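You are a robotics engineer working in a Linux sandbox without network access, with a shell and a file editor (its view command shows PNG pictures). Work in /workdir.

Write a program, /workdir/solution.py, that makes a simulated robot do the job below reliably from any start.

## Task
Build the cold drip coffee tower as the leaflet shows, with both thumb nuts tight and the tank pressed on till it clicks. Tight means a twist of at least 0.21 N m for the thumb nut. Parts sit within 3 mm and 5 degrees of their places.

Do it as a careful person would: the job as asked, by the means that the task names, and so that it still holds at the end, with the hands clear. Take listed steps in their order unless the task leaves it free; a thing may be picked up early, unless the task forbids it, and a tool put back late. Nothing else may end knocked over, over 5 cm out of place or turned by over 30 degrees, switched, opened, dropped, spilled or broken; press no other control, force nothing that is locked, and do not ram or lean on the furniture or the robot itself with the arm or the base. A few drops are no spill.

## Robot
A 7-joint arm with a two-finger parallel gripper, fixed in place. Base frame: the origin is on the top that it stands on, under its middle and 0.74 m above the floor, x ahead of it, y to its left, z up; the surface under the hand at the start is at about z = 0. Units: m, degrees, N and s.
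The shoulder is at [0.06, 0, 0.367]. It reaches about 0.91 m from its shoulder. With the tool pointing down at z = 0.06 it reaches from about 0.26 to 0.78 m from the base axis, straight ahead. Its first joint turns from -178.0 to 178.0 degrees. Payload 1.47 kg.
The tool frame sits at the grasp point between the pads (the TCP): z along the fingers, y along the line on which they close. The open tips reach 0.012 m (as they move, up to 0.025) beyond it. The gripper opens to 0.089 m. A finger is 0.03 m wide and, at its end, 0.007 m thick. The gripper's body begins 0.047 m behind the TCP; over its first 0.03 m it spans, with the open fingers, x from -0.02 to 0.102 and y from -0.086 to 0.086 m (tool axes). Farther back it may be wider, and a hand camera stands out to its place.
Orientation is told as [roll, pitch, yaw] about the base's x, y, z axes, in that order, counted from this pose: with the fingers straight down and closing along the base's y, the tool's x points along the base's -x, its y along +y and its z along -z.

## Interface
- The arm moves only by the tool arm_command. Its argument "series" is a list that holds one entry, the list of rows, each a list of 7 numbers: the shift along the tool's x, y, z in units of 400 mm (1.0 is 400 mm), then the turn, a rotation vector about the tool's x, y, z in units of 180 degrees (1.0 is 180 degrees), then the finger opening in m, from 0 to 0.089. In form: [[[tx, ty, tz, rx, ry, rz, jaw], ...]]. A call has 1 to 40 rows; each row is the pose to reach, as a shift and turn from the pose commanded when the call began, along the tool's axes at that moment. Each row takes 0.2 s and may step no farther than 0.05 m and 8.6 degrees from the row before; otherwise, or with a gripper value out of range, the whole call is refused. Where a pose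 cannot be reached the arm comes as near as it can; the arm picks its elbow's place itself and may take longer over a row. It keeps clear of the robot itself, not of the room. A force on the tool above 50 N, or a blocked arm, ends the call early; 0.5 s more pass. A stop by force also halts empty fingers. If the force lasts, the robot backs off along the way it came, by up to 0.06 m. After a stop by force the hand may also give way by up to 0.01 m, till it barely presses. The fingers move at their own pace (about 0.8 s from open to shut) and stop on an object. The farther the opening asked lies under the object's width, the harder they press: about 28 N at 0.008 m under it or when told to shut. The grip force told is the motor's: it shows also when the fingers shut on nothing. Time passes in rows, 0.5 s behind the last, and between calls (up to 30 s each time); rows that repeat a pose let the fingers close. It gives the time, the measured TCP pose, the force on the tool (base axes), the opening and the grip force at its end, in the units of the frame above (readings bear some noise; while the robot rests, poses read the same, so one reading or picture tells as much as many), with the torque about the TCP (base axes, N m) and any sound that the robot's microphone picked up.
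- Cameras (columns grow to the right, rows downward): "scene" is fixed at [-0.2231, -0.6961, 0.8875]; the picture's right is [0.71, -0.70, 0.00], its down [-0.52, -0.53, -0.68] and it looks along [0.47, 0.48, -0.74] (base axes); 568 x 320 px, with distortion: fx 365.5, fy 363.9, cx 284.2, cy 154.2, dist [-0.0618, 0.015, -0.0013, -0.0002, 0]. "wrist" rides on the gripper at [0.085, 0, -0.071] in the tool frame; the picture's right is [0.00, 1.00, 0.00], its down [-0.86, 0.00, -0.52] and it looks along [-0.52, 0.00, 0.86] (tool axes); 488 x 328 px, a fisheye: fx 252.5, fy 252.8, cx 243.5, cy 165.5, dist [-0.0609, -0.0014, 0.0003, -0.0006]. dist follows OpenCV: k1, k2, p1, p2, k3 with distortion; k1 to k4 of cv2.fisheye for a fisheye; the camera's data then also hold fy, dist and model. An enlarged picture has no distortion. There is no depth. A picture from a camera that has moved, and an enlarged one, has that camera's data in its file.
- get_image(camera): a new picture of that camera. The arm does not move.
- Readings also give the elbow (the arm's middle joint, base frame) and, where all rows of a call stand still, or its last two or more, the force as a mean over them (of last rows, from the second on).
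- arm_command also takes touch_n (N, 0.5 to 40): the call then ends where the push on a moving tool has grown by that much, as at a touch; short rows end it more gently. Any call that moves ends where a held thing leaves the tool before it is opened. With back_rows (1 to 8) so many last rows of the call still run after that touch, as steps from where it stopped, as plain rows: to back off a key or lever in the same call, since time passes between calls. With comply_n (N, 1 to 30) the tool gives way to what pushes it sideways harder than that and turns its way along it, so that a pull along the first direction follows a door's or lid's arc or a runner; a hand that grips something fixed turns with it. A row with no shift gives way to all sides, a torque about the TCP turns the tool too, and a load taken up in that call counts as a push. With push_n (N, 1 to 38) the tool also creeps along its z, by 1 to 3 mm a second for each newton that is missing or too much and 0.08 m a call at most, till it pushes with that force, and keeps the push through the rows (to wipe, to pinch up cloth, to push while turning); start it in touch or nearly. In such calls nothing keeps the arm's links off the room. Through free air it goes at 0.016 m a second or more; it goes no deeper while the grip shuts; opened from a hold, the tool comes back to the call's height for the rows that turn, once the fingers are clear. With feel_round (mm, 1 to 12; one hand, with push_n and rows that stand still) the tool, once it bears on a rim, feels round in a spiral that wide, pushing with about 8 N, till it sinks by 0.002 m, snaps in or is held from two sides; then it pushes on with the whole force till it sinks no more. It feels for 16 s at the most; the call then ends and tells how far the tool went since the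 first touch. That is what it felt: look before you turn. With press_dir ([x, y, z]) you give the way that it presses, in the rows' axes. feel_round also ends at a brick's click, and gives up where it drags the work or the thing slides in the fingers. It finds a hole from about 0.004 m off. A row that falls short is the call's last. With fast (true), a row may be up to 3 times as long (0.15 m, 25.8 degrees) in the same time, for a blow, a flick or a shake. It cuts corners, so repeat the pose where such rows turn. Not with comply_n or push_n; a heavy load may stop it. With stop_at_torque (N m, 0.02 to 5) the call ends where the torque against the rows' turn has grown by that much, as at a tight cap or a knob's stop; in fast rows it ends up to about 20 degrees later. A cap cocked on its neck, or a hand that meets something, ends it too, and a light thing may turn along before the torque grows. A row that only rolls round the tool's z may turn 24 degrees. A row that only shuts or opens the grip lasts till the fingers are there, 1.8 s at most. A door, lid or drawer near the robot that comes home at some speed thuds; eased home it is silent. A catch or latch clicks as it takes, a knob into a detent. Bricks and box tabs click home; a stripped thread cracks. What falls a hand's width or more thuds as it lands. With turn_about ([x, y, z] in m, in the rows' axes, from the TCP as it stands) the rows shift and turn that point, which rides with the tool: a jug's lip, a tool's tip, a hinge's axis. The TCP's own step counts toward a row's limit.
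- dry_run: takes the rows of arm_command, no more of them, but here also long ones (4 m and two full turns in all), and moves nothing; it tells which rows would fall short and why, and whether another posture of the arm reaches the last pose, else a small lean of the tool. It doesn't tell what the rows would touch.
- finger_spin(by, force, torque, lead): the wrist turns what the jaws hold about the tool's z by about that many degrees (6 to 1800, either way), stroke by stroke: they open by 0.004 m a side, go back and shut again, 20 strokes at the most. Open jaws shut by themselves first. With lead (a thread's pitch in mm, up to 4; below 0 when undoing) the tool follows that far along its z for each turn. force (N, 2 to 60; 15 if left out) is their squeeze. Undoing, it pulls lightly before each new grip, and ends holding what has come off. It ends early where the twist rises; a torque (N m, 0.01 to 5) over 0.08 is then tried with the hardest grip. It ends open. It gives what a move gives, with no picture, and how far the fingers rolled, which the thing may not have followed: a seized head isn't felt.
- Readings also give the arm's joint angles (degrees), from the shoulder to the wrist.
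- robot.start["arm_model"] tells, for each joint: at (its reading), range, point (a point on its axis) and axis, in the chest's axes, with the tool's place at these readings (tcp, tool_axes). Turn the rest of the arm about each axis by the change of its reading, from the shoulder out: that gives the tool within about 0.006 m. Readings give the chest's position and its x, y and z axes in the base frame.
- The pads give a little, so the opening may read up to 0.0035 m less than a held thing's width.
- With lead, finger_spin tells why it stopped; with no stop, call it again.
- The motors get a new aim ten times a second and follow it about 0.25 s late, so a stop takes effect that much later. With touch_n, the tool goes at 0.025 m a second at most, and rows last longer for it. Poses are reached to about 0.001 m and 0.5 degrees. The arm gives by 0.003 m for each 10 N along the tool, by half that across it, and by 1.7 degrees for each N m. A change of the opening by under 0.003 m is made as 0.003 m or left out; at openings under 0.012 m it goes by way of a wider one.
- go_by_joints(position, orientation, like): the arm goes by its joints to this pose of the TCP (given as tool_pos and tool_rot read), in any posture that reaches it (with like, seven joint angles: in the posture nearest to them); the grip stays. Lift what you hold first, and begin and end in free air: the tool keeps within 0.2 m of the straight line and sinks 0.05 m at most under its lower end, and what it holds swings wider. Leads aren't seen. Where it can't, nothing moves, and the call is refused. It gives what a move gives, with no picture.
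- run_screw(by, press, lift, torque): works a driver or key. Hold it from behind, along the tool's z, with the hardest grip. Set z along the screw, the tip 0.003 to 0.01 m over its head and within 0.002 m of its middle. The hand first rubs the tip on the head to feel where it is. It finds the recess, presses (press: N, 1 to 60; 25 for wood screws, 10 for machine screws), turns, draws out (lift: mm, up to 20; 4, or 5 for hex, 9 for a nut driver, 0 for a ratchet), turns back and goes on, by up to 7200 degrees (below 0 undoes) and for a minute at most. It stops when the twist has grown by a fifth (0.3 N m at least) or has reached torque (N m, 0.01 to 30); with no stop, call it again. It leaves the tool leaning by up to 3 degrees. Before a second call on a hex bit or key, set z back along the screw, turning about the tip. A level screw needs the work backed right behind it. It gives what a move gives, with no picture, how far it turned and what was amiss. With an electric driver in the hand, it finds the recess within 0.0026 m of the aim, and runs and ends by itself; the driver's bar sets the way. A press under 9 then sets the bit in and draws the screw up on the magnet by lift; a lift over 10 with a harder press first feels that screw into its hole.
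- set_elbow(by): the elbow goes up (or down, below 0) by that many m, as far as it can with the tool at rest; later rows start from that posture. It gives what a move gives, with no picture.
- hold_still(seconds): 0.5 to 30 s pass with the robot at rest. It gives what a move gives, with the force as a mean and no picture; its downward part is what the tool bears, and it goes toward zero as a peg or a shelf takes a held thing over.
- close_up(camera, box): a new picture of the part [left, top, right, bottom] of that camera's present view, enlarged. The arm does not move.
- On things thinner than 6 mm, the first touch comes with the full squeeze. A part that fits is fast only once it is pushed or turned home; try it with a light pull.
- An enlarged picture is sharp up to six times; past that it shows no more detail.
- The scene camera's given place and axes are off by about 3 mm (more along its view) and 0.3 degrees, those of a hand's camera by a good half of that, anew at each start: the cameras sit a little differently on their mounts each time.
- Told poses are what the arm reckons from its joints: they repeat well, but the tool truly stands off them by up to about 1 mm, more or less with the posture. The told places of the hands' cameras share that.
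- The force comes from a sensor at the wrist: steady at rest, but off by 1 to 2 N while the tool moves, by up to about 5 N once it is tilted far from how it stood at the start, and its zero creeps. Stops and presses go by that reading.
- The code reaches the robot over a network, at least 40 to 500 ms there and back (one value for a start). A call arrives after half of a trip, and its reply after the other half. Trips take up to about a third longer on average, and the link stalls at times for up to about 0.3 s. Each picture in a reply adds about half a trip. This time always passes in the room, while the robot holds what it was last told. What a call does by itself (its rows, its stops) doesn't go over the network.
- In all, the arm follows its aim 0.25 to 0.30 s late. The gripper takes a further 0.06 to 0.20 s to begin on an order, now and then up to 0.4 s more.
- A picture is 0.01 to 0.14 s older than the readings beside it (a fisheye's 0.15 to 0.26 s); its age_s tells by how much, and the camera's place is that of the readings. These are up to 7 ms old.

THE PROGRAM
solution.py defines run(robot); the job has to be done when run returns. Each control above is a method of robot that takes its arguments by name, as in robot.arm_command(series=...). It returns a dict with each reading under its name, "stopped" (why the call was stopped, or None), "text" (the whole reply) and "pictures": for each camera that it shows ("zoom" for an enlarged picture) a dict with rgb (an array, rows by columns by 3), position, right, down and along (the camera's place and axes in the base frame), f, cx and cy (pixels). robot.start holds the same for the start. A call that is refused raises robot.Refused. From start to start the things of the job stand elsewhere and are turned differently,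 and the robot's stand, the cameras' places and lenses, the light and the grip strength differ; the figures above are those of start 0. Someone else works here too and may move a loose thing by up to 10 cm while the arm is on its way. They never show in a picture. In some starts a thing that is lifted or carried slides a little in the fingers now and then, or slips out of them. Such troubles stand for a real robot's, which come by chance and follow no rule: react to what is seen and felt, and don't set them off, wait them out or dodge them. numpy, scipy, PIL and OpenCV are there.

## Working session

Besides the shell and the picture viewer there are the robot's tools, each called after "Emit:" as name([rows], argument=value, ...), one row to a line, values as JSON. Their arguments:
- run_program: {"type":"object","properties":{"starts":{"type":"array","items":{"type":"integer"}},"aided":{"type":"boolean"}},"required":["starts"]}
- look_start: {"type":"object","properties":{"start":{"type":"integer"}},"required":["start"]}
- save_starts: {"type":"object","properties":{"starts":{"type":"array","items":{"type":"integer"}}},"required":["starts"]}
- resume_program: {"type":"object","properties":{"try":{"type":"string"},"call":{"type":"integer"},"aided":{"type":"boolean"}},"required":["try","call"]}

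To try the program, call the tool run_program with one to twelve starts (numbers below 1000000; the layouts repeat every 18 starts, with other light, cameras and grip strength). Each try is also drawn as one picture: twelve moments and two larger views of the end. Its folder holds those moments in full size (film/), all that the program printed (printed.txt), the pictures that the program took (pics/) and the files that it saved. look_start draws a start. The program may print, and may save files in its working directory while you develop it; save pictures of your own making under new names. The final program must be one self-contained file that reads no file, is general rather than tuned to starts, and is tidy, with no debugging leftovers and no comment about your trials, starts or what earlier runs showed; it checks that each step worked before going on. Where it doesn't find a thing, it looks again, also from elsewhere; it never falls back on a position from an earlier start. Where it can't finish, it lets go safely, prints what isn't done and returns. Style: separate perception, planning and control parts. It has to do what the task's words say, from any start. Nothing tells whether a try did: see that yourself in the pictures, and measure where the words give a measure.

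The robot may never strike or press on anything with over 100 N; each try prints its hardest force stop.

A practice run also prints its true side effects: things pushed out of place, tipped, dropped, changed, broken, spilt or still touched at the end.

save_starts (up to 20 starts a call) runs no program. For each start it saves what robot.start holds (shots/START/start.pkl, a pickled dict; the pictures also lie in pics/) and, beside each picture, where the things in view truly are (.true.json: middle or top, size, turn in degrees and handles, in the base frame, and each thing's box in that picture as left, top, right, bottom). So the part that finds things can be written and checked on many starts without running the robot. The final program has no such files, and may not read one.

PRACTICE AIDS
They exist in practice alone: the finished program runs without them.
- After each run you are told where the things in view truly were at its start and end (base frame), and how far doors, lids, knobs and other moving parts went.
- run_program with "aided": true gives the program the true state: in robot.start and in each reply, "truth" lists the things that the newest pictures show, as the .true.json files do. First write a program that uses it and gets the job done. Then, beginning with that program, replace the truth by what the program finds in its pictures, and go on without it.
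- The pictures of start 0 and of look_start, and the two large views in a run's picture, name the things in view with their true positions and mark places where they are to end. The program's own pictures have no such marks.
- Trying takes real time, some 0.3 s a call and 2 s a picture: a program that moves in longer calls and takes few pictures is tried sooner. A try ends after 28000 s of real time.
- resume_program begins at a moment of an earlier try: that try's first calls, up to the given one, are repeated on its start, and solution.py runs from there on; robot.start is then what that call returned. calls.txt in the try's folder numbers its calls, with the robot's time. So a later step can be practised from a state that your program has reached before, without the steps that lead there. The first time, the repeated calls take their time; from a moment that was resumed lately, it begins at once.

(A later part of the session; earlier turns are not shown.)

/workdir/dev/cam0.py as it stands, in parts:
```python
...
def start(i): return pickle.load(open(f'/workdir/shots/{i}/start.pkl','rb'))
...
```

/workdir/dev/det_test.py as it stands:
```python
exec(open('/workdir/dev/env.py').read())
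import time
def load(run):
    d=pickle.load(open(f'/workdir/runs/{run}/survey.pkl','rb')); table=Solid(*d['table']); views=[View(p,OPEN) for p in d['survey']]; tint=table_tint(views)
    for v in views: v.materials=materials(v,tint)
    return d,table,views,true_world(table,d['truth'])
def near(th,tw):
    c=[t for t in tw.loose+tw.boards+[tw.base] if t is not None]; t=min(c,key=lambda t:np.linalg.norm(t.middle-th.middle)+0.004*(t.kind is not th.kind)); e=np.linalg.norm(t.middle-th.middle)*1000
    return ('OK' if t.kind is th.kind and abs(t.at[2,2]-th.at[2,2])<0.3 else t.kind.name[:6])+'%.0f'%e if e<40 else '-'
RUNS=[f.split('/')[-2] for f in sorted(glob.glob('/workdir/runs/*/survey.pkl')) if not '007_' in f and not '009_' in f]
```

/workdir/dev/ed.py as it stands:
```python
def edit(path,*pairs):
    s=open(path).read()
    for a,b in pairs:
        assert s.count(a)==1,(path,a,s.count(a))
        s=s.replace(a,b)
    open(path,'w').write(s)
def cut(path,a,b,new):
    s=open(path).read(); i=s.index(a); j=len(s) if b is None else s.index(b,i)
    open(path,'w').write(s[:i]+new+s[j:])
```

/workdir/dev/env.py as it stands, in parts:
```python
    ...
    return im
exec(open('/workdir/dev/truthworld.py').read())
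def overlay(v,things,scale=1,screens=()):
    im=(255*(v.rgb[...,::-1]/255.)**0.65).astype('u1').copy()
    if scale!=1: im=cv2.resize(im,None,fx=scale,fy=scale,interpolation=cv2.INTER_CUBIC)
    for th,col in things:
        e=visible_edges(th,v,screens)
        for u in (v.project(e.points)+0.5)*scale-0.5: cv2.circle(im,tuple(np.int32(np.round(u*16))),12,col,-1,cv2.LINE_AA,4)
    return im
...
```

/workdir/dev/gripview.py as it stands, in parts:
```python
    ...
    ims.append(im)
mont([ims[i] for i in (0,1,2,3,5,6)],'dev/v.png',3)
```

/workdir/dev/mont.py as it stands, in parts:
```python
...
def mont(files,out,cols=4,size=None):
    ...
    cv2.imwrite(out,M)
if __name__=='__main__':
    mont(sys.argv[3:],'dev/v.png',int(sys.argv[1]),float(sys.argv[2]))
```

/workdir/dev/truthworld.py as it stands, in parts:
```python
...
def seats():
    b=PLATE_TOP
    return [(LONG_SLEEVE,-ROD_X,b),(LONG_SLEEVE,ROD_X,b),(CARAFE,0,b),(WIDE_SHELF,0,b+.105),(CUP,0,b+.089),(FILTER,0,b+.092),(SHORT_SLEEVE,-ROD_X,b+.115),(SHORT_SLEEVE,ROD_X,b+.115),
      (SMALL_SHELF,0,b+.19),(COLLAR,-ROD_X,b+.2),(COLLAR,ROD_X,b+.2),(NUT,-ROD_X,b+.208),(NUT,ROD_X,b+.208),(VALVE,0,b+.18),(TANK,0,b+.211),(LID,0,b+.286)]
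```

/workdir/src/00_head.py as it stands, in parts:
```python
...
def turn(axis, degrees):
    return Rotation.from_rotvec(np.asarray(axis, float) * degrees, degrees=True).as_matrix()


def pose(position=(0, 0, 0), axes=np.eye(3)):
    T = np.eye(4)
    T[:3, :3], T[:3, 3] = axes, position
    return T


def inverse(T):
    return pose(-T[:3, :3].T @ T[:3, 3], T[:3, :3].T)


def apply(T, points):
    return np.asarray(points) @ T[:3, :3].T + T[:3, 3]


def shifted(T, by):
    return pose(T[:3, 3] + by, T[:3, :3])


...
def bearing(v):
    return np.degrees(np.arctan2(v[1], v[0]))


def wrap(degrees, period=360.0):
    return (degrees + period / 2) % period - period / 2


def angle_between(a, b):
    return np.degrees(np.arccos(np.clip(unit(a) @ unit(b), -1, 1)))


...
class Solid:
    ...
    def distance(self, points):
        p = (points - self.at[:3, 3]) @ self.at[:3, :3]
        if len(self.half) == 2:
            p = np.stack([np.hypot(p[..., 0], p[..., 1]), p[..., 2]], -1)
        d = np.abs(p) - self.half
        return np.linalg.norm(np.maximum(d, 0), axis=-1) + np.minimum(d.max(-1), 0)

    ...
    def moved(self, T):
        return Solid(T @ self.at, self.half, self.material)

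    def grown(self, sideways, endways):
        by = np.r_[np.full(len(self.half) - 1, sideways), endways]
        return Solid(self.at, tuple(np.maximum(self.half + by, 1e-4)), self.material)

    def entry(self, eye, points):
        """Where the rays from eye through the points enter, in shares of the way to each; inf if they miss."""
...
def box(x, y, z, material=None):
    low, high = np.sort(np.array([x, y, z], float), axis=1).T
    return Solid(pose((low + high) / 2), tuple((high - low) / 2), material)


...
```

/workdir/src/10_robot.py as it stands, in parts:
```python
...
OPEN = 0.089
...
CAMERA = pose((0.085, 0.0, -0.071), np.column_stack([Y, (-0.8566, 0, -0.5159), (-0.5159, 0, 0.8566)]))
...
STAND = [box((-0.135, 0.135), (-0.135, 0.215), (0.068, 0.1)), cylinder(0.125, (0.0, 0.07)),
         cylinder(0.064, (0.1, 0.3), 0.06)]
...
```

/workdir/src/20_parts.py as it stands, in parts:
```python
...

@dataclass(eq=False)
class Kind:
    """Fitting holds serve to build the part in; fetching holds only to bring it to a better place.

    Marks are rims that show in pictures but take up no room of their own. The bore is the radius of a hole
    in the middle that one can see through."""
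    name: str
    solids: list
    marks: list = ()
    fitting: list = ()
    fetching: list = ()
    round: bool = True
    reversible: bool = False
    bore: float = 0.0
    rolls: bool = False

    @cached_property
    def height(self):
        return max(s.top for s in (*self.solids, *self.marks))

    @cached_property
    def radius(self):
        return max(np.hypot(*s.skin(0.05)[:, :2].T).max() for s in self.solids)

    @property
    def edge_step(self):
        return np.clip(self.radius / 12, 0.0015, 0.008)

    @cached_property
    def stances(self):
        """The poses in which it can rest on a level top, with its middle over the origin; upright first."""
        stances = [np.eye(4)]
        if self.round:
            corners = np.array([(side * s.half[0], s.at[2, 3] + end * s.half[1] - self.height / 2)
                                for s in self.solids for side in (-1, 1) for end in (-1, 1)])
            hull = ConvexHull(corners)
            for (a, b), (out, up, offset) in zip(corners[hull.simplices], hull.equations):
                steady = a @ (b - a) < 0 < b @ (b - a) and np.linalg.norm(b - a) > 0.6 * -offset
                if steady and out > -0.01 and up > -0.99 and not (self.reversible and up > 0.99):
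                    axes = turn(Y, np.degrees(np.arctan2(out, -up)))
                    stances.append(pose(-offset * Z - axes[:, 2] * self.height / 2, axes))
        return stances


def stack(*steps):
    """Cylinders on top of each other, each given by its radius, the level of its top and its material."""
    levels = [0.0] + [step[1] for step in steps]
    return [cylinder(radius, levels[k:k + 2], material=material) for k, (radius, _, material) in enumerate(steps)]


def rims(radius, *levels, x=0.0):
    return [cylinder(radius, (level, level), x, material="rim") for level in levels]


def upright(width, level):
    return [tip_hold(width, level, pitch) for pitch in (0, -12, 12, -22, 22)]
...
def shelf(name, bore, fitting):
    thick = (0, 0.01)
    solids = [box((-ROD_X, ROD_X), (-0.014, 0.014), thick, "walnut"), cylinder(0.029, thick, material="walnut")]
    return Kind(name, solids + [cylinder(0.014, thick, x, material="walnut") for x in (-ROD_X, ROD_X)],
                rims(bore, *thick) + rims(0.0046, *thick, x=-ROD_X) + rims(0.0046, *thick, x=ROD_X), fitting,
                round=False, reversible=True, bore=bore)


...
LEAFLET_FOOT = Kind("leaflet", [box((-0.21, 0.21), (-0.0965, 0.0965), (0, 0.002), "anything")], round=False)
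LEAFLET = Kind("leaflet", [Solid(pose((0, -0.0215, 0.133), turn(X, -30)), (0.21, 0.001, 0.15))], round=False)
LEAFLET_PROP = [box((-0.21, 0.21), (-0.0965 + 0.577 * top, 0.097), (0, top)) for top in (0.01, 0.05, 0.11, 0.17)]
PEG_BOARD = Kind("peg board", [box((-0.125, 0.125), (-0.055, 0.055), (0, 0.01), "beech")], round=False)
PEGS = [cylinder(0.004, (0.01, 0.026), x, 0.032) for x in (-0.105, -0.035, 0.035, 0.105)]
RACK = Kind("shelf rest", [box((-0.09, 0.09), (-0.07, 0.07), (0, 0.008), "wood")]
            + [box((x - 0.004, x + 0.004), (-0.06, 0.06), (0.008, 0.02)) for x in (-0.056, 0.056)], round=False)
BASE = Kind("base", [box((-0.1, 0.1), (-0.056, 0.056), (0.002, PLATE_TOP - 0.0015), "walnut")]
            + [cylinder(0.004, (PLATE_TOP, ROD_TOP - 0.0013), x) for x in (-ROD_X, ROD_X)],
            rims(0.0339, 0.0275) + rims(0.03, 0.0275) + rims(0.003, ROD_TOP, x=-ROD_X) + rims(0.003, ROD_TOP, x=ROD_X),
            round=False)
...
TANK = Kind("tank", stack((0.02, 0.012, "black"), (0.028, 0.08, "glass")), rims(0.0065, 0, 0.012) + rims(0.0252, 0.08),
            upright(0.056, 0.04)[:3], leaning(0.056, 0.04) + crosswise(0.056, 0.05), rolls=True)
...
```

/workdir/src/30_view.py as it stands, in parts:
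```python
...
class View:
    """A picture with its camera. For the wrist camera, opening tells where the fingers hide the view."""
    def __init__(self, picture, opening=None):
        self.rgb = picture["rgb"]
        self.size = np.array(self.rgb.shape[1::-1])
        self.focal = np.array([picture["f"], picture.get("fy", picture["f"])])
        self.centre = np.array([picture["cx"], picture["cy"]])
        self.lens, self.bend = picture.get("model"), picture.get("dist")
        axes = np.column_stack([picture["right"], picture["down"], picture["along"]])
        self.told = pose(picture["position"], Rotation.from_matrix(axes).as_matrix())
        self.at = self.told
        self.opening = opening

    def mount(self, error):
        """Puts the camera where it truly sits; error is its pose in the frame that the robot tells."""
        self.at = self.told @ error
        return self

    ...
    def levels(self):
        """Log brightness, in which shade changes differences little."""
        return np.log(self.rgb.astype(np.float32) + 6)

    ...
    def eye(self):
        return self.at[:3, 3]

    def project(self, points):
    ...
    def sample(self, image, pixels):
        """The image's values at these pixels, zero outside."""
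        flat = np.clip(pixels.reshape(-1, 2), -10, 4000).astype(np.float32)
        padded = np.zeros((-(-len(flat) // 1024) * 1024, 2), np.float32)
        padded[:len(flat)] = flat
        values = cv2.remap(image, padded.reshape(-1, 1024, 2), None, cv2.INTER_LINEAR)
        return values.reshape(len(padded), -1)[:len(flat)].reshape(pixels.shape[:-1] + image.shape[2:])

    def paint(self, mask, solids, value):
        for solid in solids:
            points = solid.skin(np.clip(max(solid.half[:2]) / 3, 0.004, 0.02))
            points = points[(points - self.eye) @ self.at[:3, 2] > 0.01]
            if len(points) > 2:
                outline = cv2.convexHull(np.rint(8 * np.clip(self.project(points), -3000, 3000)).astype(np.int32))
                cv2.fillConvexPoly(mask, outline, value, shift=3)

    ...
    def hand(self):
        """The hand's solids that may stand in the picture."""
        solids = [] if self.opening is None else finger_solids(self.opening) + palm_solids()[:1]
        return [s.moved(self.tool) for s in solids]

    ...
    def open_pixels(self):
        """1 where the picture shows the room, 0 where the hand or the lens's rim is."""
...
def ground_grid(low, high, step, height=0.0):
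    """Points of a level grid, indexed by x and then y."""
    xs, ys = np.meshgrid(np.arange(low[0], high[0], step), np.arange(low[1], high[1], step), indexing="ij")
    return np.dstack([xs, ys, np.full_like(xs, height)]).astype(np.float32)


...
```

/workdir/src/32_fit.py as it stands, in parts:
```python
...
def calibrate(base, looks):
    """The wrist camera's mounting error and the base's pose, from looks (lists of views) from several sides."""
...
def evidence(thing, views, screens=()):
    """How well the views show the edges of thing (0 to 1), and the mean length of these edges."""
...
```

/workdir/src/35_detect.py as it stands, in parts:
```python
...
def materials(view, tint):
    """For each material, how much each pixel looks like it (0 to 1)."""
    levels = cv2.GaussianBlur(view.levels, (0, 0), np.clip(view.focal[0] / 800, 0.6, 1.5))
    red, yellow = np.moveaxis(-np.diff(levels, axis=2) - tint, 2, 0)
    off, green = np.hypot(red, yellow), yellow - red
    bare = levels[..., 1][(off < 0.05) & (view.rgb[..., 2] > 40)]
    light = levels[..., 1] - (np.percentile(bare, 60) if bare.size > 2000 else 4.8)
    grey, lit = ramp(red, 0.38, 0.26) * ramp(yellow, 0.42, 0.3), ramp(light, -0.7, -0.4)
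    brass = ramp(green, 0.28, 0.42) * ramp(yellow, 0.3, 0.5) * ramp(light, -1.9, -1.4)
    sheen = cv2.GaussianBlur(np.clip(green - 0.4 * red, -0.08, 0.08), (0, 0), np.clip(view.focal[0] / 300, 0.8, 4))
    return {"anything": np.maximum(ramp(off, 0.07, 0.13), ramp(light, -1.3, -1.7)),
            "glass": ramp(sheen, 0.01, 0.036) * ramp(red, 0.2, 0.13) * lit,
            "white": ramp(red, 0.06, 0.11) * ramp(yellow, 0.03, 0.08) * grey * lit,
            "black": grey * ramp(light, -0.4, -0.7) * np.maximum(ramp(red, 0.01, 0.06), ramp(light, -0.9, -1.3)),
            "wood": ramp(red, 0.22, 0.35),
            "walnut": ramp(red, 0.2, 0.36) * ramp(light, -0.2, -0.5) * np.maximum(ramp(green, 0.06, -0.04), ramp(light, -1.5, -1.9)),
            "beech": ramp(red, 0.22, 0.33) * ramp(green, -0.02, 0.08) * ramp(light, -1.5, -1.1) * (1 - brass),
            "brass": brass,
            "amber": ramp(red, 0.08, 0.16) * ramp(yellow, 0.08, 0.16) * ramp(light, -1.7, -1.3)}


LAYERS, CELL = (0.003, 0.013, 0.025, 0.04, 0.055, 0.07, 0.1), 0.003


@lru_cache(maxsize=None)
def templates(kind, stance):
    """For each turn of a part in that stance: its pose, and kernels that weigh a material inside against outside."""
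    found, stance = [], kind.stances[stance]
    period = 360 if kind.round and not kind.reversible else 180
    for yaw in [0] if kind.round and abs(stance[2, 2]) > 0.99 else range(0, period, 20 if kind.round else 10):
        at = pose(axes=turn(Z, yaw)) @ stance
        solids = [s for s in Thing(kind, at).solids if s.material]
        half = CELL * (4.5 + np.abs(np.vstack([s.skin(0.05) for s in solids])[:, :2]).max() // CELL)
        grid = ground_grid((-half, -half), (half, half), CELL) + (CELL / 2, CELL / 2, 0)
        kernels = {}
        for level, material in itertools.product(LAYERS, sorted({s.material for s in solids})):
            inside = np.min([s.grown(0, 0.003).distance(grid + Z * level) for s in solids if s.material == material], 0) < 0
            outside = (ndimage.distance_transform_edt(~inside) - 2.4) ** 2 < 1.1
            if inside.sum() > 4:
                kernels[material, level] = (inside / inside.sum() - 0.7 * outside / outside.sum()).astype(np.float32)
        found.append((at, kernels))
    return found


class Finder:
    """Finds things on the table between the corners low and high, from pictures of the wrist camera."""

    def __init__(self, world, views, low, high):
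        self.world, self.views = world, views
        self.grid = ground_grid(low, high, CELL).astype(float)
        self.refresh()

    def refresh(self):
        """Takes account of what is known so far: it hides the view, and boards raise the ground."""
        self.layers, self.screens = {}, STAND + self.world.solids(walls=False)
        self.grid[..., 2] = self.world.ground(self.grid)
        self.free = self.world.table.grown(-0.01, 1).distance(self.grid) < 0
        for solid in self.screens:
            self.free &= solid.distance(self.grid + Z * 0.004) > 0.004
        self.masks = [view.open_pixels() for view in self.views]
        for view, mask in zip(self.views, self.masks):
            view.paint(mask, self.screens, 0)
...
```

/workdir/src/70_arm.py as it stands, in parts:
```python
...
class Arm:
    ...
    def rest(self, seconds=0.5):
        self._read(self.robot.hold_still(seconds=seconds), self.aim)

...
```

```bash
cd /workdir; python3 - <<'E'
exec(open('dev/ed.py').read())
cut('src/20_parts.py','    @cached_property\n    def stances','def stack','''    @property
    def clear(self):
        return any(s.material == "glass" for s in self.solids)

    @cached_property
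    def profile(self):
        """The corners of a round part's section, about its middle."""
        return np.array([(side * s.half[0], s.at[2, 3] + end * s.half[1] - self.height / 2)
                         for s in self.solids for side in (-1, 1) for end in (-1, 1)])

    @cached_property
    def stances(self):
        """The tilts at which it can rest on a level top; upright first."""
        tilts = [0]
        if self.round:
            hull = ConvexHull(self.profile)
            for (a, b), (out, up, offset) in zip(self.profile[hull.simplices], hull.equations):
                steady = a @ (b - a) < 0 < b @ (b - a) and np.linalg.norm(b - a) > 0.6 * -offset
                if steady and out > -0.01 and up > -0.99 and not (self.reversible and up > 0.99):
                    tilts.append(round(np.degrees(np.arctan2(abs(out), -up))))
        return tilts

    def resting(self, tilt):
        """Its pose at that tilt on a level top, with its middle over the origin."""
        if not tilt:
            return np.eye(4)
        axes = turn(Y, tilt)
        return pose(-Z * (self.profile @ axes[2, ::2]).min() - axes[:, 2] * self.height / 2, axes)


''')
cut('src/20_parts.py','@dataclass(eq=False)\nclass Thing',None,'''@dataclass(eq=False)
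class Thing:
    kind: Kind
    at: np.ndarray

    @property
    def solids(self):
        return [s.moved(self.at) for s in self.kind.solids]

    @property
    def middle(self):
        return apply(self.at, Z * self.kind.height / 2)

    @property
    def tilt(self):
        return angle_between(self.at[:3, 2], Z)

    def skin(self, step):
        return np.vstack([s.skin(step) for s in self.solids])


@dataclass
class World:
    """What is known of the room. Boards are low and may carry parts; fixtures are all else that stands there.

    Up to the level unknown, anything may stand on the table."""
    table: Solid
    unknown: float = 0.0
    fixtures: list = field(default_factory=list)
    boards: list = field(default_factory=list)
    base: Thing = None
    loose: list = field(default_factory=list)
    built: list = field(default_factory=list)

    def limits(self):
        depth, width, half_thickness = self.table.half
        limits = [box((depth, depth + 1), (-2, 2), (0, 3)), box((-2, 2), (width, width + 1), (0, 3)),
                  box((-2, 2), (-width - 1, -width), (0, 3))]
        if self.unknown:
            limits.append(box((-depth, depth), (-width, width), (0, half_thickness + self.unknown)))
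        return [limit.moved(self.table.at) for limit in limits]

    def standing(self, without=None):
        things = [t for t in [self.base] + self.loose + self.built if t is not None and t is not without]
        return self.fixtures + [s for thing in things for s in thing.solids]

    def solids(self, without=None):
        return self.limits() + self.standing(without)

    def board_solids(self):
        """The boards, and the pegs on the side where most things stand on them."""
        solids = [s for board in self.boards for s in board.solids]
        return solids + [peg.moved(board.at) for board in self.boards if board.kind is PEG_BOARD for peg in PEGS]

    def ground(self, points):
        """The level at which a part rests over each point."""
        level = np.zeros(points.shape[:-1])
        for board in self.boards:
            over = (np.abs(apply(inverse(board.at), points)[..., :2]) < board.kind.solids[0].half[:2]).all(-1)
            level = np.where(over, board.kind.height, level)
        return level

    def move_tower(self, at):
        """Puts the base at a new pose, with all that is built on it."""
        change = at @ inverse(self.base.at)
        for thing in [self.base] + self.built:
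            thing.at = change @ thing.at
''')
edit('src/20_parts.py',('''        """The boards, and the pegs on the side where most things stand on them."""\n''',''))
cut('src/35_detect.py','LAYERS, CELL',None,'''LAYERS, CELL = (0.003, 0.013, 0.025, 0.04, 0.055, 0.07, 0.1), 0.003


@lru_cache(maxsize=None)
def templates(kind, tilt):
    """For each turn of a part at that tilt: its pose, and kernels that weigh a material inside against outside."""
    found = []
    period = 360 if kind.round and not kind.reversible else 180
    for yaw in [0] if kind.round and tilt % 180 == 0 else range(0, period, 20 if kind.round else 10):
        thing = Thing(kind, pose(axes=turn(Z, yaw)) @ kind.resting(tilt))
        solids = [s.grown(0, 0.003) for s in thing.solids if s.material]
        half = CELL * (4.5 + np.abs(thing.skin(0.05)[:, :2]).max() // CELL)
        grid = ground_grid((-half, -half), (half, half), CELL) + (CELL / 2, CELL / 2, 0)
        kernels = {}
        for level, material in itertools.product(LAYERS, sorted({s.material for s in solids})):
            inside = np.min([s.distance(grid + Z * level) for s in solids if s.material == material], axis=0) < 0
            outside = np.abs(ndimage.distance_transform_edt(~inside) - 2.4) < 1.05
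            if inside.sum() > 4:
                kernels[material, level] = np.float32(inside / inside.sum() - 0.7 * outside / outside.sum())
        found.append((thing.at, kernels))
    return found


def convincing(kind):
    """The share of its edges that a part shows at least, where it truly is."""
    return 0.47 if kind.clear else 0.65


class Finder:
    """Finds things within radius of a point on the table, from pictures of the wrist camera."""

    def __init__(self, world, views, around, radius, ruled_out=()):
        self.world, self.views, self.found = world, views, []
        corners = world.table.skin(2.0)
        self.grid = ground_grid(np.maximum(around - radius - 0.1, corners.min(0)),
                                np.minimum(around + radius + 0.1, corners.max(0)), CELL).astype(float)
        self.region = np.linalg.norm((self.grid - around)[..., :2], axis=2) < radius
        self.region &= world.table.grown(-0.01, 1).distance(self.grid) < 0
        for spot in ruled_out:
            self.region &= np.linalg.norm((self.grid - spot)[..., :2], axis=2) > 0.02
        self.grid[..., 2] = world.ground(self.grid)
        self.layers, self.screens, self.masks = {}, [], [view.open_pixels() for view in views]
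        self._hide(STAND + world.standing())

    def _hide(self, solids):
        self.screens += solids
        for view, mask in zip(self.views, self.masks):
            view.paint(mask, solids, 0)

    def _layer(self, material, level):
        """How much the views, taken together, show that material at that level over the ground."""
        if level not in self.layers:
            points, total = self.grid + Z * level, 0
            for view, mask in zip(self.views, self.masks):
                weights = 1 / ((points - view.eye) ** 2).sum(-1).astype(np.float32) ** 2
                pixels = view.project(points).astype(np.float32)
                images = [image * mask for image in view.materials.values()] + [mask]
                total += np.array([cv2.remap(image, pixels, None, cv2.INTER_LINEAR) for image in images]) * weights
            self.layers[level] = dict(zip(self.views[0].materials, total[:-1] / (total[-1] + 0.5)))
        return self.layers[level][material]

    def _unclaimed(self, thing):
        return min(s.distance(thing.middle) for s in self.screens) > 0.006

    def _seeds(self, kind, tilt, count):
        """The most likely poses of a part of that kind at that tilt, roughly."""
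        turns = templates(kind, tilt)
        scores = np.array([np.mean([cv2.filter2D(self._layer(*key), -1, kernel, borderType=cv2.BORDER_CONSTANT)
                                    for key, kernel in kernels.items()], axis=0) for _, kernels in turns])
        best = scores.max(0) * self.region
        cells = np.argwhere((best == ndimage.maximum_filter(best, 9)) & (best > 0.08))
        seeds = (Thing(kind, shifted(turns[scores[:, i, j].argmax()][0], self.grid[i, j]))
                 for i, j in sorted(cells, key=lambda cell: -best[tuple(cell)]))
        return list(itertools.islice(filter(self._unclaimed, seeds), count))

    def views_of(self, thing, count=4):
        """The nearest views that show thing."""
        points = thing.skin(0.03)
        shown = [view for view, mask in zip(self.views, self.masks)
                 if (view.inside(points) * view.sample(mask, view.project(points))).mean() > 0.3]
        return sorted(shown, key=lambda view: np.linalg.norm(view.eye - thing.middle))[:count]

    def _candidates(self, kind, tilts, count):
        """Seeds moved to where their colours end at their outlines, each with how well they do."""
        slack = (0.005, 0.005, 0.0003, 0.1, 0.1, 8)
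        found = [fit(seed, self.views_of(seed), slack, (0.012, 0.005), colour_response, self.screens)
                 for tilt in tilts for seed in self._seeds(kind, tilt, count)]
        return [(thing, score) for thing, score in found if score > 0.2]

    def _gain(self, thing):
        """The area in square cm that the thing would explain, less the area that speaks against it."""
        solids, gains = [s for s in thing.solids if s.material], []
        for view in self.views_of(thing):
            cover = np.zeros(view.rgb.shape[:2], np.float32)
            view.paint(cover, solids, 1)
            like = np.max([view.materials[s.material] for s in solids], axis=0)
            pixel = 100 * np.linalg.norm(view.eye - thing.middle) / view.focal[0]
            gains.append(((like - 0.4) * cover * self.masks[self.views.index(view)]).sum() * pixel ** 2)
        return np.mean(gains) if gains else 0.0

    def _choose(self, kinds, pool, worth):
        """Takes the worthiest things from the pool, one for each of the kinds at most."""
        kinds, chosen = list(kinds), []
        while True:
            pool = [entry for entry in pool if entry[0].kind in kinds and self._unclaimed(entry[0])]
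            worths = [worth(*entry) for entry in pool]
            if max(worths, default=0) <= 0:
                return chosen
            chosen.append(pool.pop(int(np.argmax(worths)))[0])
            kinds.remove(chosen[-1].kind)
            self._hide(chosen[-1].solids)

    def guess(self, kinds, toppled=False):
        """Where things of these kinds seem to be, by their colours.

        Unless they may have toppled, only parts that roll are looked for on their sides."""
        pool = []
        for kind in dict.fromkeys(kinds):
            tilts = kind.stances if toppled else [0, 90] if kind.rolls else [0]
            pool += self._candidates(kind, tilts, 3 + 2 * kinds.count(kind))
        return self._choose(kinds, pool, lambda thing, score: self._gain(thing) * score ** 2
                            * (1.3 if thing.tilt < 5 else 1) - 0.03)

    def _propped(self, thing):
        """Poses that look much like that of thing, but lean on something."""
        sight = thing.middle - self.views[0].eye
        for tilt, yaw in itertools.product((18, 45), range(0, 360, 45)):
            seed = Thing(thing.kind, pose(axes=turn(Z, yaw)) @ thing.kind.resting(tilt))
            middle = thing.middle + sight * (seed.middle[2] - thing.middle[2]) / sight[2]
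            yield Thing(thing.kind, shifted(seed.at, middle - seed.middle))

    def identify(self, kinds):
        """The things of these kinds whose edges the views, being enlarged pictures, bear out."""
        def refined(thing, slack):
            thing = fit(thing, self.views, slack, (0.004, 0.0015), screens=self.screens)[0]
            return thing, evidence(thing, self.views, self.screens)[0]

        def worth(thing, _):
            share, length = evidence(thing, self.views, self.screens)
            return (share - 0.4) * length * (1.1 if thing.tilt < 5 else 1) - 0.035 if share > convincing(thing.kind) else 0

        pool = []
        for kind in dict.fromkeys(kinds):
            matches = self._candidates(kind, kind.stances, 2)
            pool += [refined(thing, (0.002, 0.002, 0.0005, 0.3, 0.3, 3)) for thing, score in matches if score > 0.28]
            likeliest, score = max(matches, key=lambda match: match[1], default=(None, 0))
            if score > 0.6 and kind.round and kind.height < 0.03 and not any(share > 0.88 for _, share in pool):
                pool += [refined(seed, (0.003, 0.003, 0.001, 8, 8, 8)) for seed in self._propped(likeliest)]
        return self._choose(kinds, pool, worth)
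''')
edit('src/35_detect.py',('self.world, self.views, self.found = world, views, []','self.views = views'),
('light = levels[..., 1] - (np.percentile(bare, 60) if bare.size > 2000 else 4.8)','light = levels[..., 1] - (max(4.7, np.percentile(bare, 60)) if bare.size > 2000 else 4.8)'))
edit('src/20_parts.py',("    bore: float = 0.0\n",""),(", bore=bore)",")"),(""" The bore is the radius of a hole
    in the middle that one can see through.""",""))
edit('dev/truthworld.py',)
E
cat > src/40_camera.py <<'E'


class Camera:
    """Takes pictures with the wrist camera, and knows how it truly sits on the hand."""

    def __init__(self, robot, arm):
        self.robot, self.arm = robot, arm
        self.lens = View(robot.start["pictures"]["wrist"])
        self.error, self.tint = np.eye(4), None

    def _view(self, picture):
        view = View(picture, self.arm.opening).mount(self.error)
        view.tint = self.tint
        return view

    def whole(self):
        self.arm.rest()
        return self._view(self.robot.get_image(camera="wrist")["pictures"]["wrist"])

    def sees(self, points):
        """Which of the points lie in the present view."""
        self.lens.at = self.arm.at @ CAMERA @ self.error
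        return self.lens.inside(points)

    def zoom(self, points, margin):
        """An enlarged picture of the points, with a margin round them; None if too few of them are in view."""
        self.arm.rest()
        points = np.atleast_2d(points)
        seen = self.sees(points)
        if seen.mean() < 0.25:
            return None
        pixels = self.lens.project(points[seen])
        rim = margin * self.lens.focal[0] / np.linalg.norm(points[seen] - self.lens.eye, axis=1).min()
        middle, half = (pixels.min(0) + pixels.max(0)) / 2, np.maximum(np.ptp(pixels, axis=0) / 2 + rim, 40)
        corners = np.clip([middle - half, middle + half], 0, self.lens.size)
        return self._view(self.robot.close_up(camera="wrist", box=corners.ravel().tolist())["pictures"]["zoom"])
E
python3 - <<'E'
exec(open('/workdir/dev/ed.py').read())
edit('/workdir/src/30_view.py',('''        self.opening = opening

''','''        self.opening, self.tint = opening, None

'''),('''    @property
    def tool(self):''','''    @cached_property
    def materials(self):
        return materials(self, self.tint)

    @property
    def tool(self):'''))
edit('/workdir/dev/det_test.py',('v.materials=materials(v,tint)','v.tint=tint'))
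E
cat > dev/det_all.py <<'E'
exec(open('/workdir/dev/det_test.py').read())
PARTS=[k for k,_,_ in seats()]
def detect(run_):
    d,table,views,tw=load(run_); w=World(table); t0=time.time(); out=[]; mid=table.at[:3,3]
    F=Finder(w,views,mid,1); th=F.guess([LEAFLET_FOOT])[0]; at=th.at if th.at[:3,1]@table.at[:3,0]>0 else th.at@pose(axes=turn(Z,180))
    L,s=fit(Thing(LEAFLET,at),views,(.01,.01,.0005,.2,.2,3),(0.025,0.01,0.005)); w.fixtures+=L.solids+[s.moved(L.at) for s in LEAFLET_PROP]
    out.append('L%.2f %s %.0f'%(s,np.round(apply(inverse(table.at),L.at[:3,3])[:2],3),wrap(bearing(L.at[:3,1])-bearing(table.at[:3,0]))))
    w.base=Finder(w,views,mid,1).guess([BASE])[0]
    if d.get('calib') and len(d['calib'])>2:
        E,w.base=calibrate(w.base,[[View(p,OPEN) for p in row if p is not None] for row in d['calib']]); [v.mount(E) for v in views]
    w.boards=Finder(w,views,mid,1).guess([PEG_BOARD,RACK])
    g=Finder(w,views,mid,1).guess(PARTS)
    lost=[t for t in tw.loose if not any(np.linalg.norm((f.middle-t.middle)[:2])<0.015 for f in g)]
    odd=[f for f in g+w.boards+[w.base] if not near(f,tw).startswith('OK') and not (f.kind in(PEG_BOARD,TANK) and near(f,tw)=='-')]
    print(run_,'%.0fs'%(time.time()-t0),*out,len(g),'|',*['%s:%s'%(th.kind.name[:6],near(th,tw)) for th in odd],'lost',[t.kind.name for t in lost],flush=True)
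    ims=[]
    for th,col in [(t,(0,255,0)) for t in lost]+[(f,(0,0,255)) for f in odd if near(f,tw)=='-']:
        vs=sorted([v for v in views if v.inside(th.middle) and v.sample(v.open_pixels(),v.project(th.middle[None]))[0]>0.5],key=lambda v:np.linalg.norm(v.eye-th.middle))[:3]
        for v in vs:
            u=((v.project(th.middle)+0.5)*3).astype(int); im=np.pad(overlay(v,[],3),((100,100),(100,100),(0,0))); im=im[u[1]:u[1]+200,u[0]:u[0]+200].copy(); cv2.circle(im,(100,100),2,col,-1)
            cv2.putText(im,run_[-2:]+' '+th.kind.name,(2,12),0,0.45,col,1); ims.append(im)
    return ims
if __name__=='__main__':
    from multiprocessing import Pool
    cv2.setNumThreads(1)
    with Pool(2) as p: ims=sum(p.map(detect,sys.argv[1:] or RUNS,1),[])
    if ims: mont(ims[:54],'dev/v.png',9,0.8)
E
export OMP_NUM_THREADS=1 OPENBLAS_NUM_THREADS=1; time python3 dev/det_all.py
```

```text
008_start19 11s L0.80 [ 0.284 -0.037] 0 15 | wide-h:small-1 small-:wide-h4 lost ['carafe']
010_start18 12s L0.56 [ 0.247 -0.115] 3 16 | wide-h:small-6 small-:wide-h4 thumb :drip v13 collar:- drip v:thumb 12 lost ['collar']
011_start39 12s L0.76 [ 0.29  -0.018] 0 16 | wide-h:small-2 small-:wide-h0 lost []
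010_start32 16s L0.72 [ 0.275 -0.009] 1 15 | lost ['lid']
011_start53 16s L0.66 [ 0.278 -0.042] 2 16 | lost []
013_start56 15s L0.73 [ 0.277 -0.028] 0 16 | wide-h:small-1 small-:wide-h1 lost []
013_start58 12s L0.79 [ 0.28  -0.028] 0 16 | wide-h:small-1 small-:wide-h2 lost []
013_start59 12s L0.61 [0.271 0.015] 2 16 | wide-h:small-2 small-:wide-h1 lost []
013_start62 11s L0.68 [ 0.268 -0.067] -0 16 | wide-h:small-1 small-:wide-h3 lost []
013_start61 15s L0.63 [ 0.282 -0.107] 0 16 | wide-h:small-2 small-:wide-h2 lost []
013_start63 15s L0.65 [ 0.291 -0.029] -1 16 | wide-h:small-1 small-:wide-h1 lost []
013_start64 13s L0.70 [ 0.273 -0.018] -0 16 | wide-h:small-3 small-:wide-h2 collar:- lost ['collar']
013_start67 11s L0.75 [ 0.28  -0.022] 0 16 | wide-h:small-1 small-:wide-h1 lost []
013_start66 12s L0.52 [ 0.285 -0.016] 1 16 | wide-h:small-3 small-:wide-h1 lost []
013_start70 11s L0.63 [ 0.271 -0.037] 2 16 | wide-h:small-2 small-:wide-h2 thumb :thumb 6 lost []
real	1m44.202s
user	2m59.964s
sys	0m1.149s
```

```bash
cd /workdir && ls -la . src dev runs | head -120 && wc -l src/*.py
```

```text
.:
total 84
drwxr-xr-x  8 agent agent  4096 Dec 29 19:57 .
drwxr-xr-x 22 root  root   4096 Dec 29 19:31 ..
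drwxr-xr-x  2 agent agent  4096 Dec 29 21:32 dev
drwxr-xr-x  2 agent agent  4096 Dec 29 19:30 pics
drwxr-xr-x 28 agent agent  4096 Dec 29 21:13 runs
drwxr-xr-x 20 agent agent  4096 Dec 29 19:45 shots
-rw-r--r--  1 agent agent 43922 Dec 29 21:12 solution.py
drwxr-xr-x  2 agent agent  4096 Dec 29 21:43 src
drwxr-xr-x  3 agent agent  4096 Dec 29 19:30 start0

dev:
total 18100
drwxr-xr-x 2 agent agent    4096 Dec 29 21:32 .
drwxr-xr-x 8 agent agent    4096 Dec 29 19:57 ..
-rw-r--r-- 1 agent agent    4518 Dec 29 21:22 ba.py
-rw-r--r-- 1 agent agent    1665 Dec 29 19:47 base0.py
-rw-r--r-- 1 agent agent    2508 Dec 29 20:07 cal0.py
-rw-r--r-- 1 agent agent    1664 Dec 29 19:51 cam0.py
-rw-r--r-- 1 agent agent     164 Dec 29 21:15 colours.py
-rw-r--r-- 1 agent agent    2123 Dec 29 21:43 det_all.py
-rw-r--r-- 1 agent agent     764 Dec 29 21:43 det_test.py
-rw-r--r-- 1 agent agent     315 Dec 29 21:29 ed.py
-rw-r--r-- 1 agent agent    1584 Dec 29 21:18 env.py
-rw-r--r-- 1 agent agent    1145 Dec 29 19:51 gripview.py
-rw-r--r-- 1 agent agent    1895 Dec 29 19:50 kin0.py
-rw-r--r-- 1 agent agent    1253 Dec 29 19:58 logrobot.py
-rw-r--r-- 1 agent agent     758 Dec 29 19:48 mont.py
-rw-r--r-- 1 agent agent    2360 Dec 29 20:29 plan_test.py
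-rw-r--r-- 1 agent agent     767 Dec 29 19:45 sheet.py
-rw-r--r-- 1 agent agent 2788457 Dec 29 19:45 sheet_scene0.png
-rw-r--r-- 1 agent agent 3064161 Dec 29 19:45 sheet_scene1.png
-rw-r--r-- 1 agent agent 2801476 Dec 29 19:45 sheet_scene2.png
-rw-r--r-- 1 agent agent 2626222 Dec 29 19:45 sheet_wrist0.png
-rw-r--r-- 1 agent agent 2446374 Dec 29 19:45 sheet_wrist1.png
-rw-r--r-- 1 agent agent 2719154 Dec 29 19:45 sheet_wrist2.png
-rw-r--r-- 1 agent agent     396 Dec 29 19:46 truth.py
-rw-r--r-- 1 agent agent    1825 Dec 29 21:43 truthworld.py
-rw-r--r-- 1 agent agent  420503 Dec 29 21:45 v.png
-rw-r--r-- 1 agent agent 1548104 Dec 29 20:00 v2.png
-rw-r--r-- 1 agent agent     802 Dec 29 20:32 why.py
-rw-r--r-- 1 agent agent    4828 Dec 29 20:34 x_aided.py
-rw-r--r-- 1 agent agent    5121 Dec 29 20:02 x_survey.py
-rw-r--r-- 1 agent agent    2740 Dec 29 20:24 x_survey2.py

runs:
total 112
drwxr-xr-x 28 agent agent 4096 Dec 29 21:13 .
drwxr-xr-x  8 agent agent 4096 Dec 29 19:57 ..
drwxr-xr-x  3 agent agent 4096 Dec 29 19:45 002_start1
drwxr-xr-x  4 agent agent 4096 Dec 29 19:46 003_start0
drwxr-xr-x  4 agent agent 4096 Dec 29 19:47 004_start6
drwxr-xr-x  4 agent agent 4096 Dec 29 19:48 005_start6
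drwxr-xr-x  4 agent agent 4096 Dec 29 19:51 006_start0
drwxr-xr-x  4 agent agent 4096 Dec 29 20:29 007_start18
drwxr-xr-x  4 agent agent 4096 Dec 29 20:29 007_start19
drwxr-xr-x  4 agent agent 4096 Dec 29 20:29 007_start20
drwxr-xr-x  4 agent agent 4096 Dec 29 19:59 008_start19
drwxr-xr-x  4 agent agent 4096 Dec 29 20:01 009_start18
drwxr-xr-x  4 agent agent 4096 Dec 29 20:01 009_start32
drwxr-xr-x  4 agent agent 4096 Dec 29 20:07 010_start18
drwxr-xr-x  4 agent agent 4096 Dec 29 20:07 010_start32
drwxr-xr-x  4 agent agent 4096 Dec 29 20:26 011_start39
drwxr-xr-x  4 agent agent 4096 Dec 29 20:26 011_start53
drwxr-xr-x  4 agent agent 4096 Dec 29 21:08 012_start18
drwxr-xr-x  4 agent agent 4096 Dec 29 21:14 013_start56
drwxr-xr-x  4 agent agent 4096 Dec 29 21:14 013_start58
drwxr-xr-x  4 agent agent 4096 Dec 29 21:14 013_start59
drwxr-xr-x  4 agent agent 4096 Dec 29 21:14 013_start61
drwxr-xr-x  4 agent agent 4096 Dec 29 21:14 013_start62
drwxr-xr-x  4 agent agent 4096 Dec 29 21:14 013_start63
drwxr-xr-x  4 agent agent 4096 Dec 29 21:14 013_start64
drwxr-xr-x  4 agent agent 4096 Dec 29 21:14 013_start66
drwxr-xr-x  4 agent agent 4096 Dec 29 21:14 013_start67
drwxr-xr-x  4 agent agent 4096 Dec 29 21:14 013_start70

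src:
total 92
drwxr-xr-x 2 agent agent  4096 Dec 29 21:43 .
drwxr-xr-x 8 agent agent  4096 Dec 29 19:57 ..
-rw-r--r-- 1 agent agent  7832 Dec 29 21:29 00_head.py
-rw-r--r-- 1 agent agent  7167 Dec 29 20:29 10_robot.py
-rw-r--r-- 1 agent agent 10313 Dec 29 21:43 20_parts.py
-rw-r--r-- 1 agent agent  5798 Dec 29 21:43 30_view.py
-rw-r--r-- 1 agent agent  8602 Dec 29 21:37 32_fit.py
-rw-r--r-- 1 agent agent 10489 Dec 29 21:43 35_detect.py
-rw-r--r-- 1 agent agent  1504 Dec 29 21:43 40_camera.py
-rw-r--r-- 1 agent agent 12700 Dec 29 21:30 50_plan.py
-rw-r--r-- 1 agent agent  2828 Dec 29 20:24 70_arm.py
  198 src/00_head.py
  138 src/10_robot.py
  227 src/20_parts.py
  125 src/30_view.py
  156 src/32_fit.py
  182 src/35_detect.py
   36 src/40_camera.py
  257 src/50_plan.py
   61 src/70_arm.py
 1380 total
```

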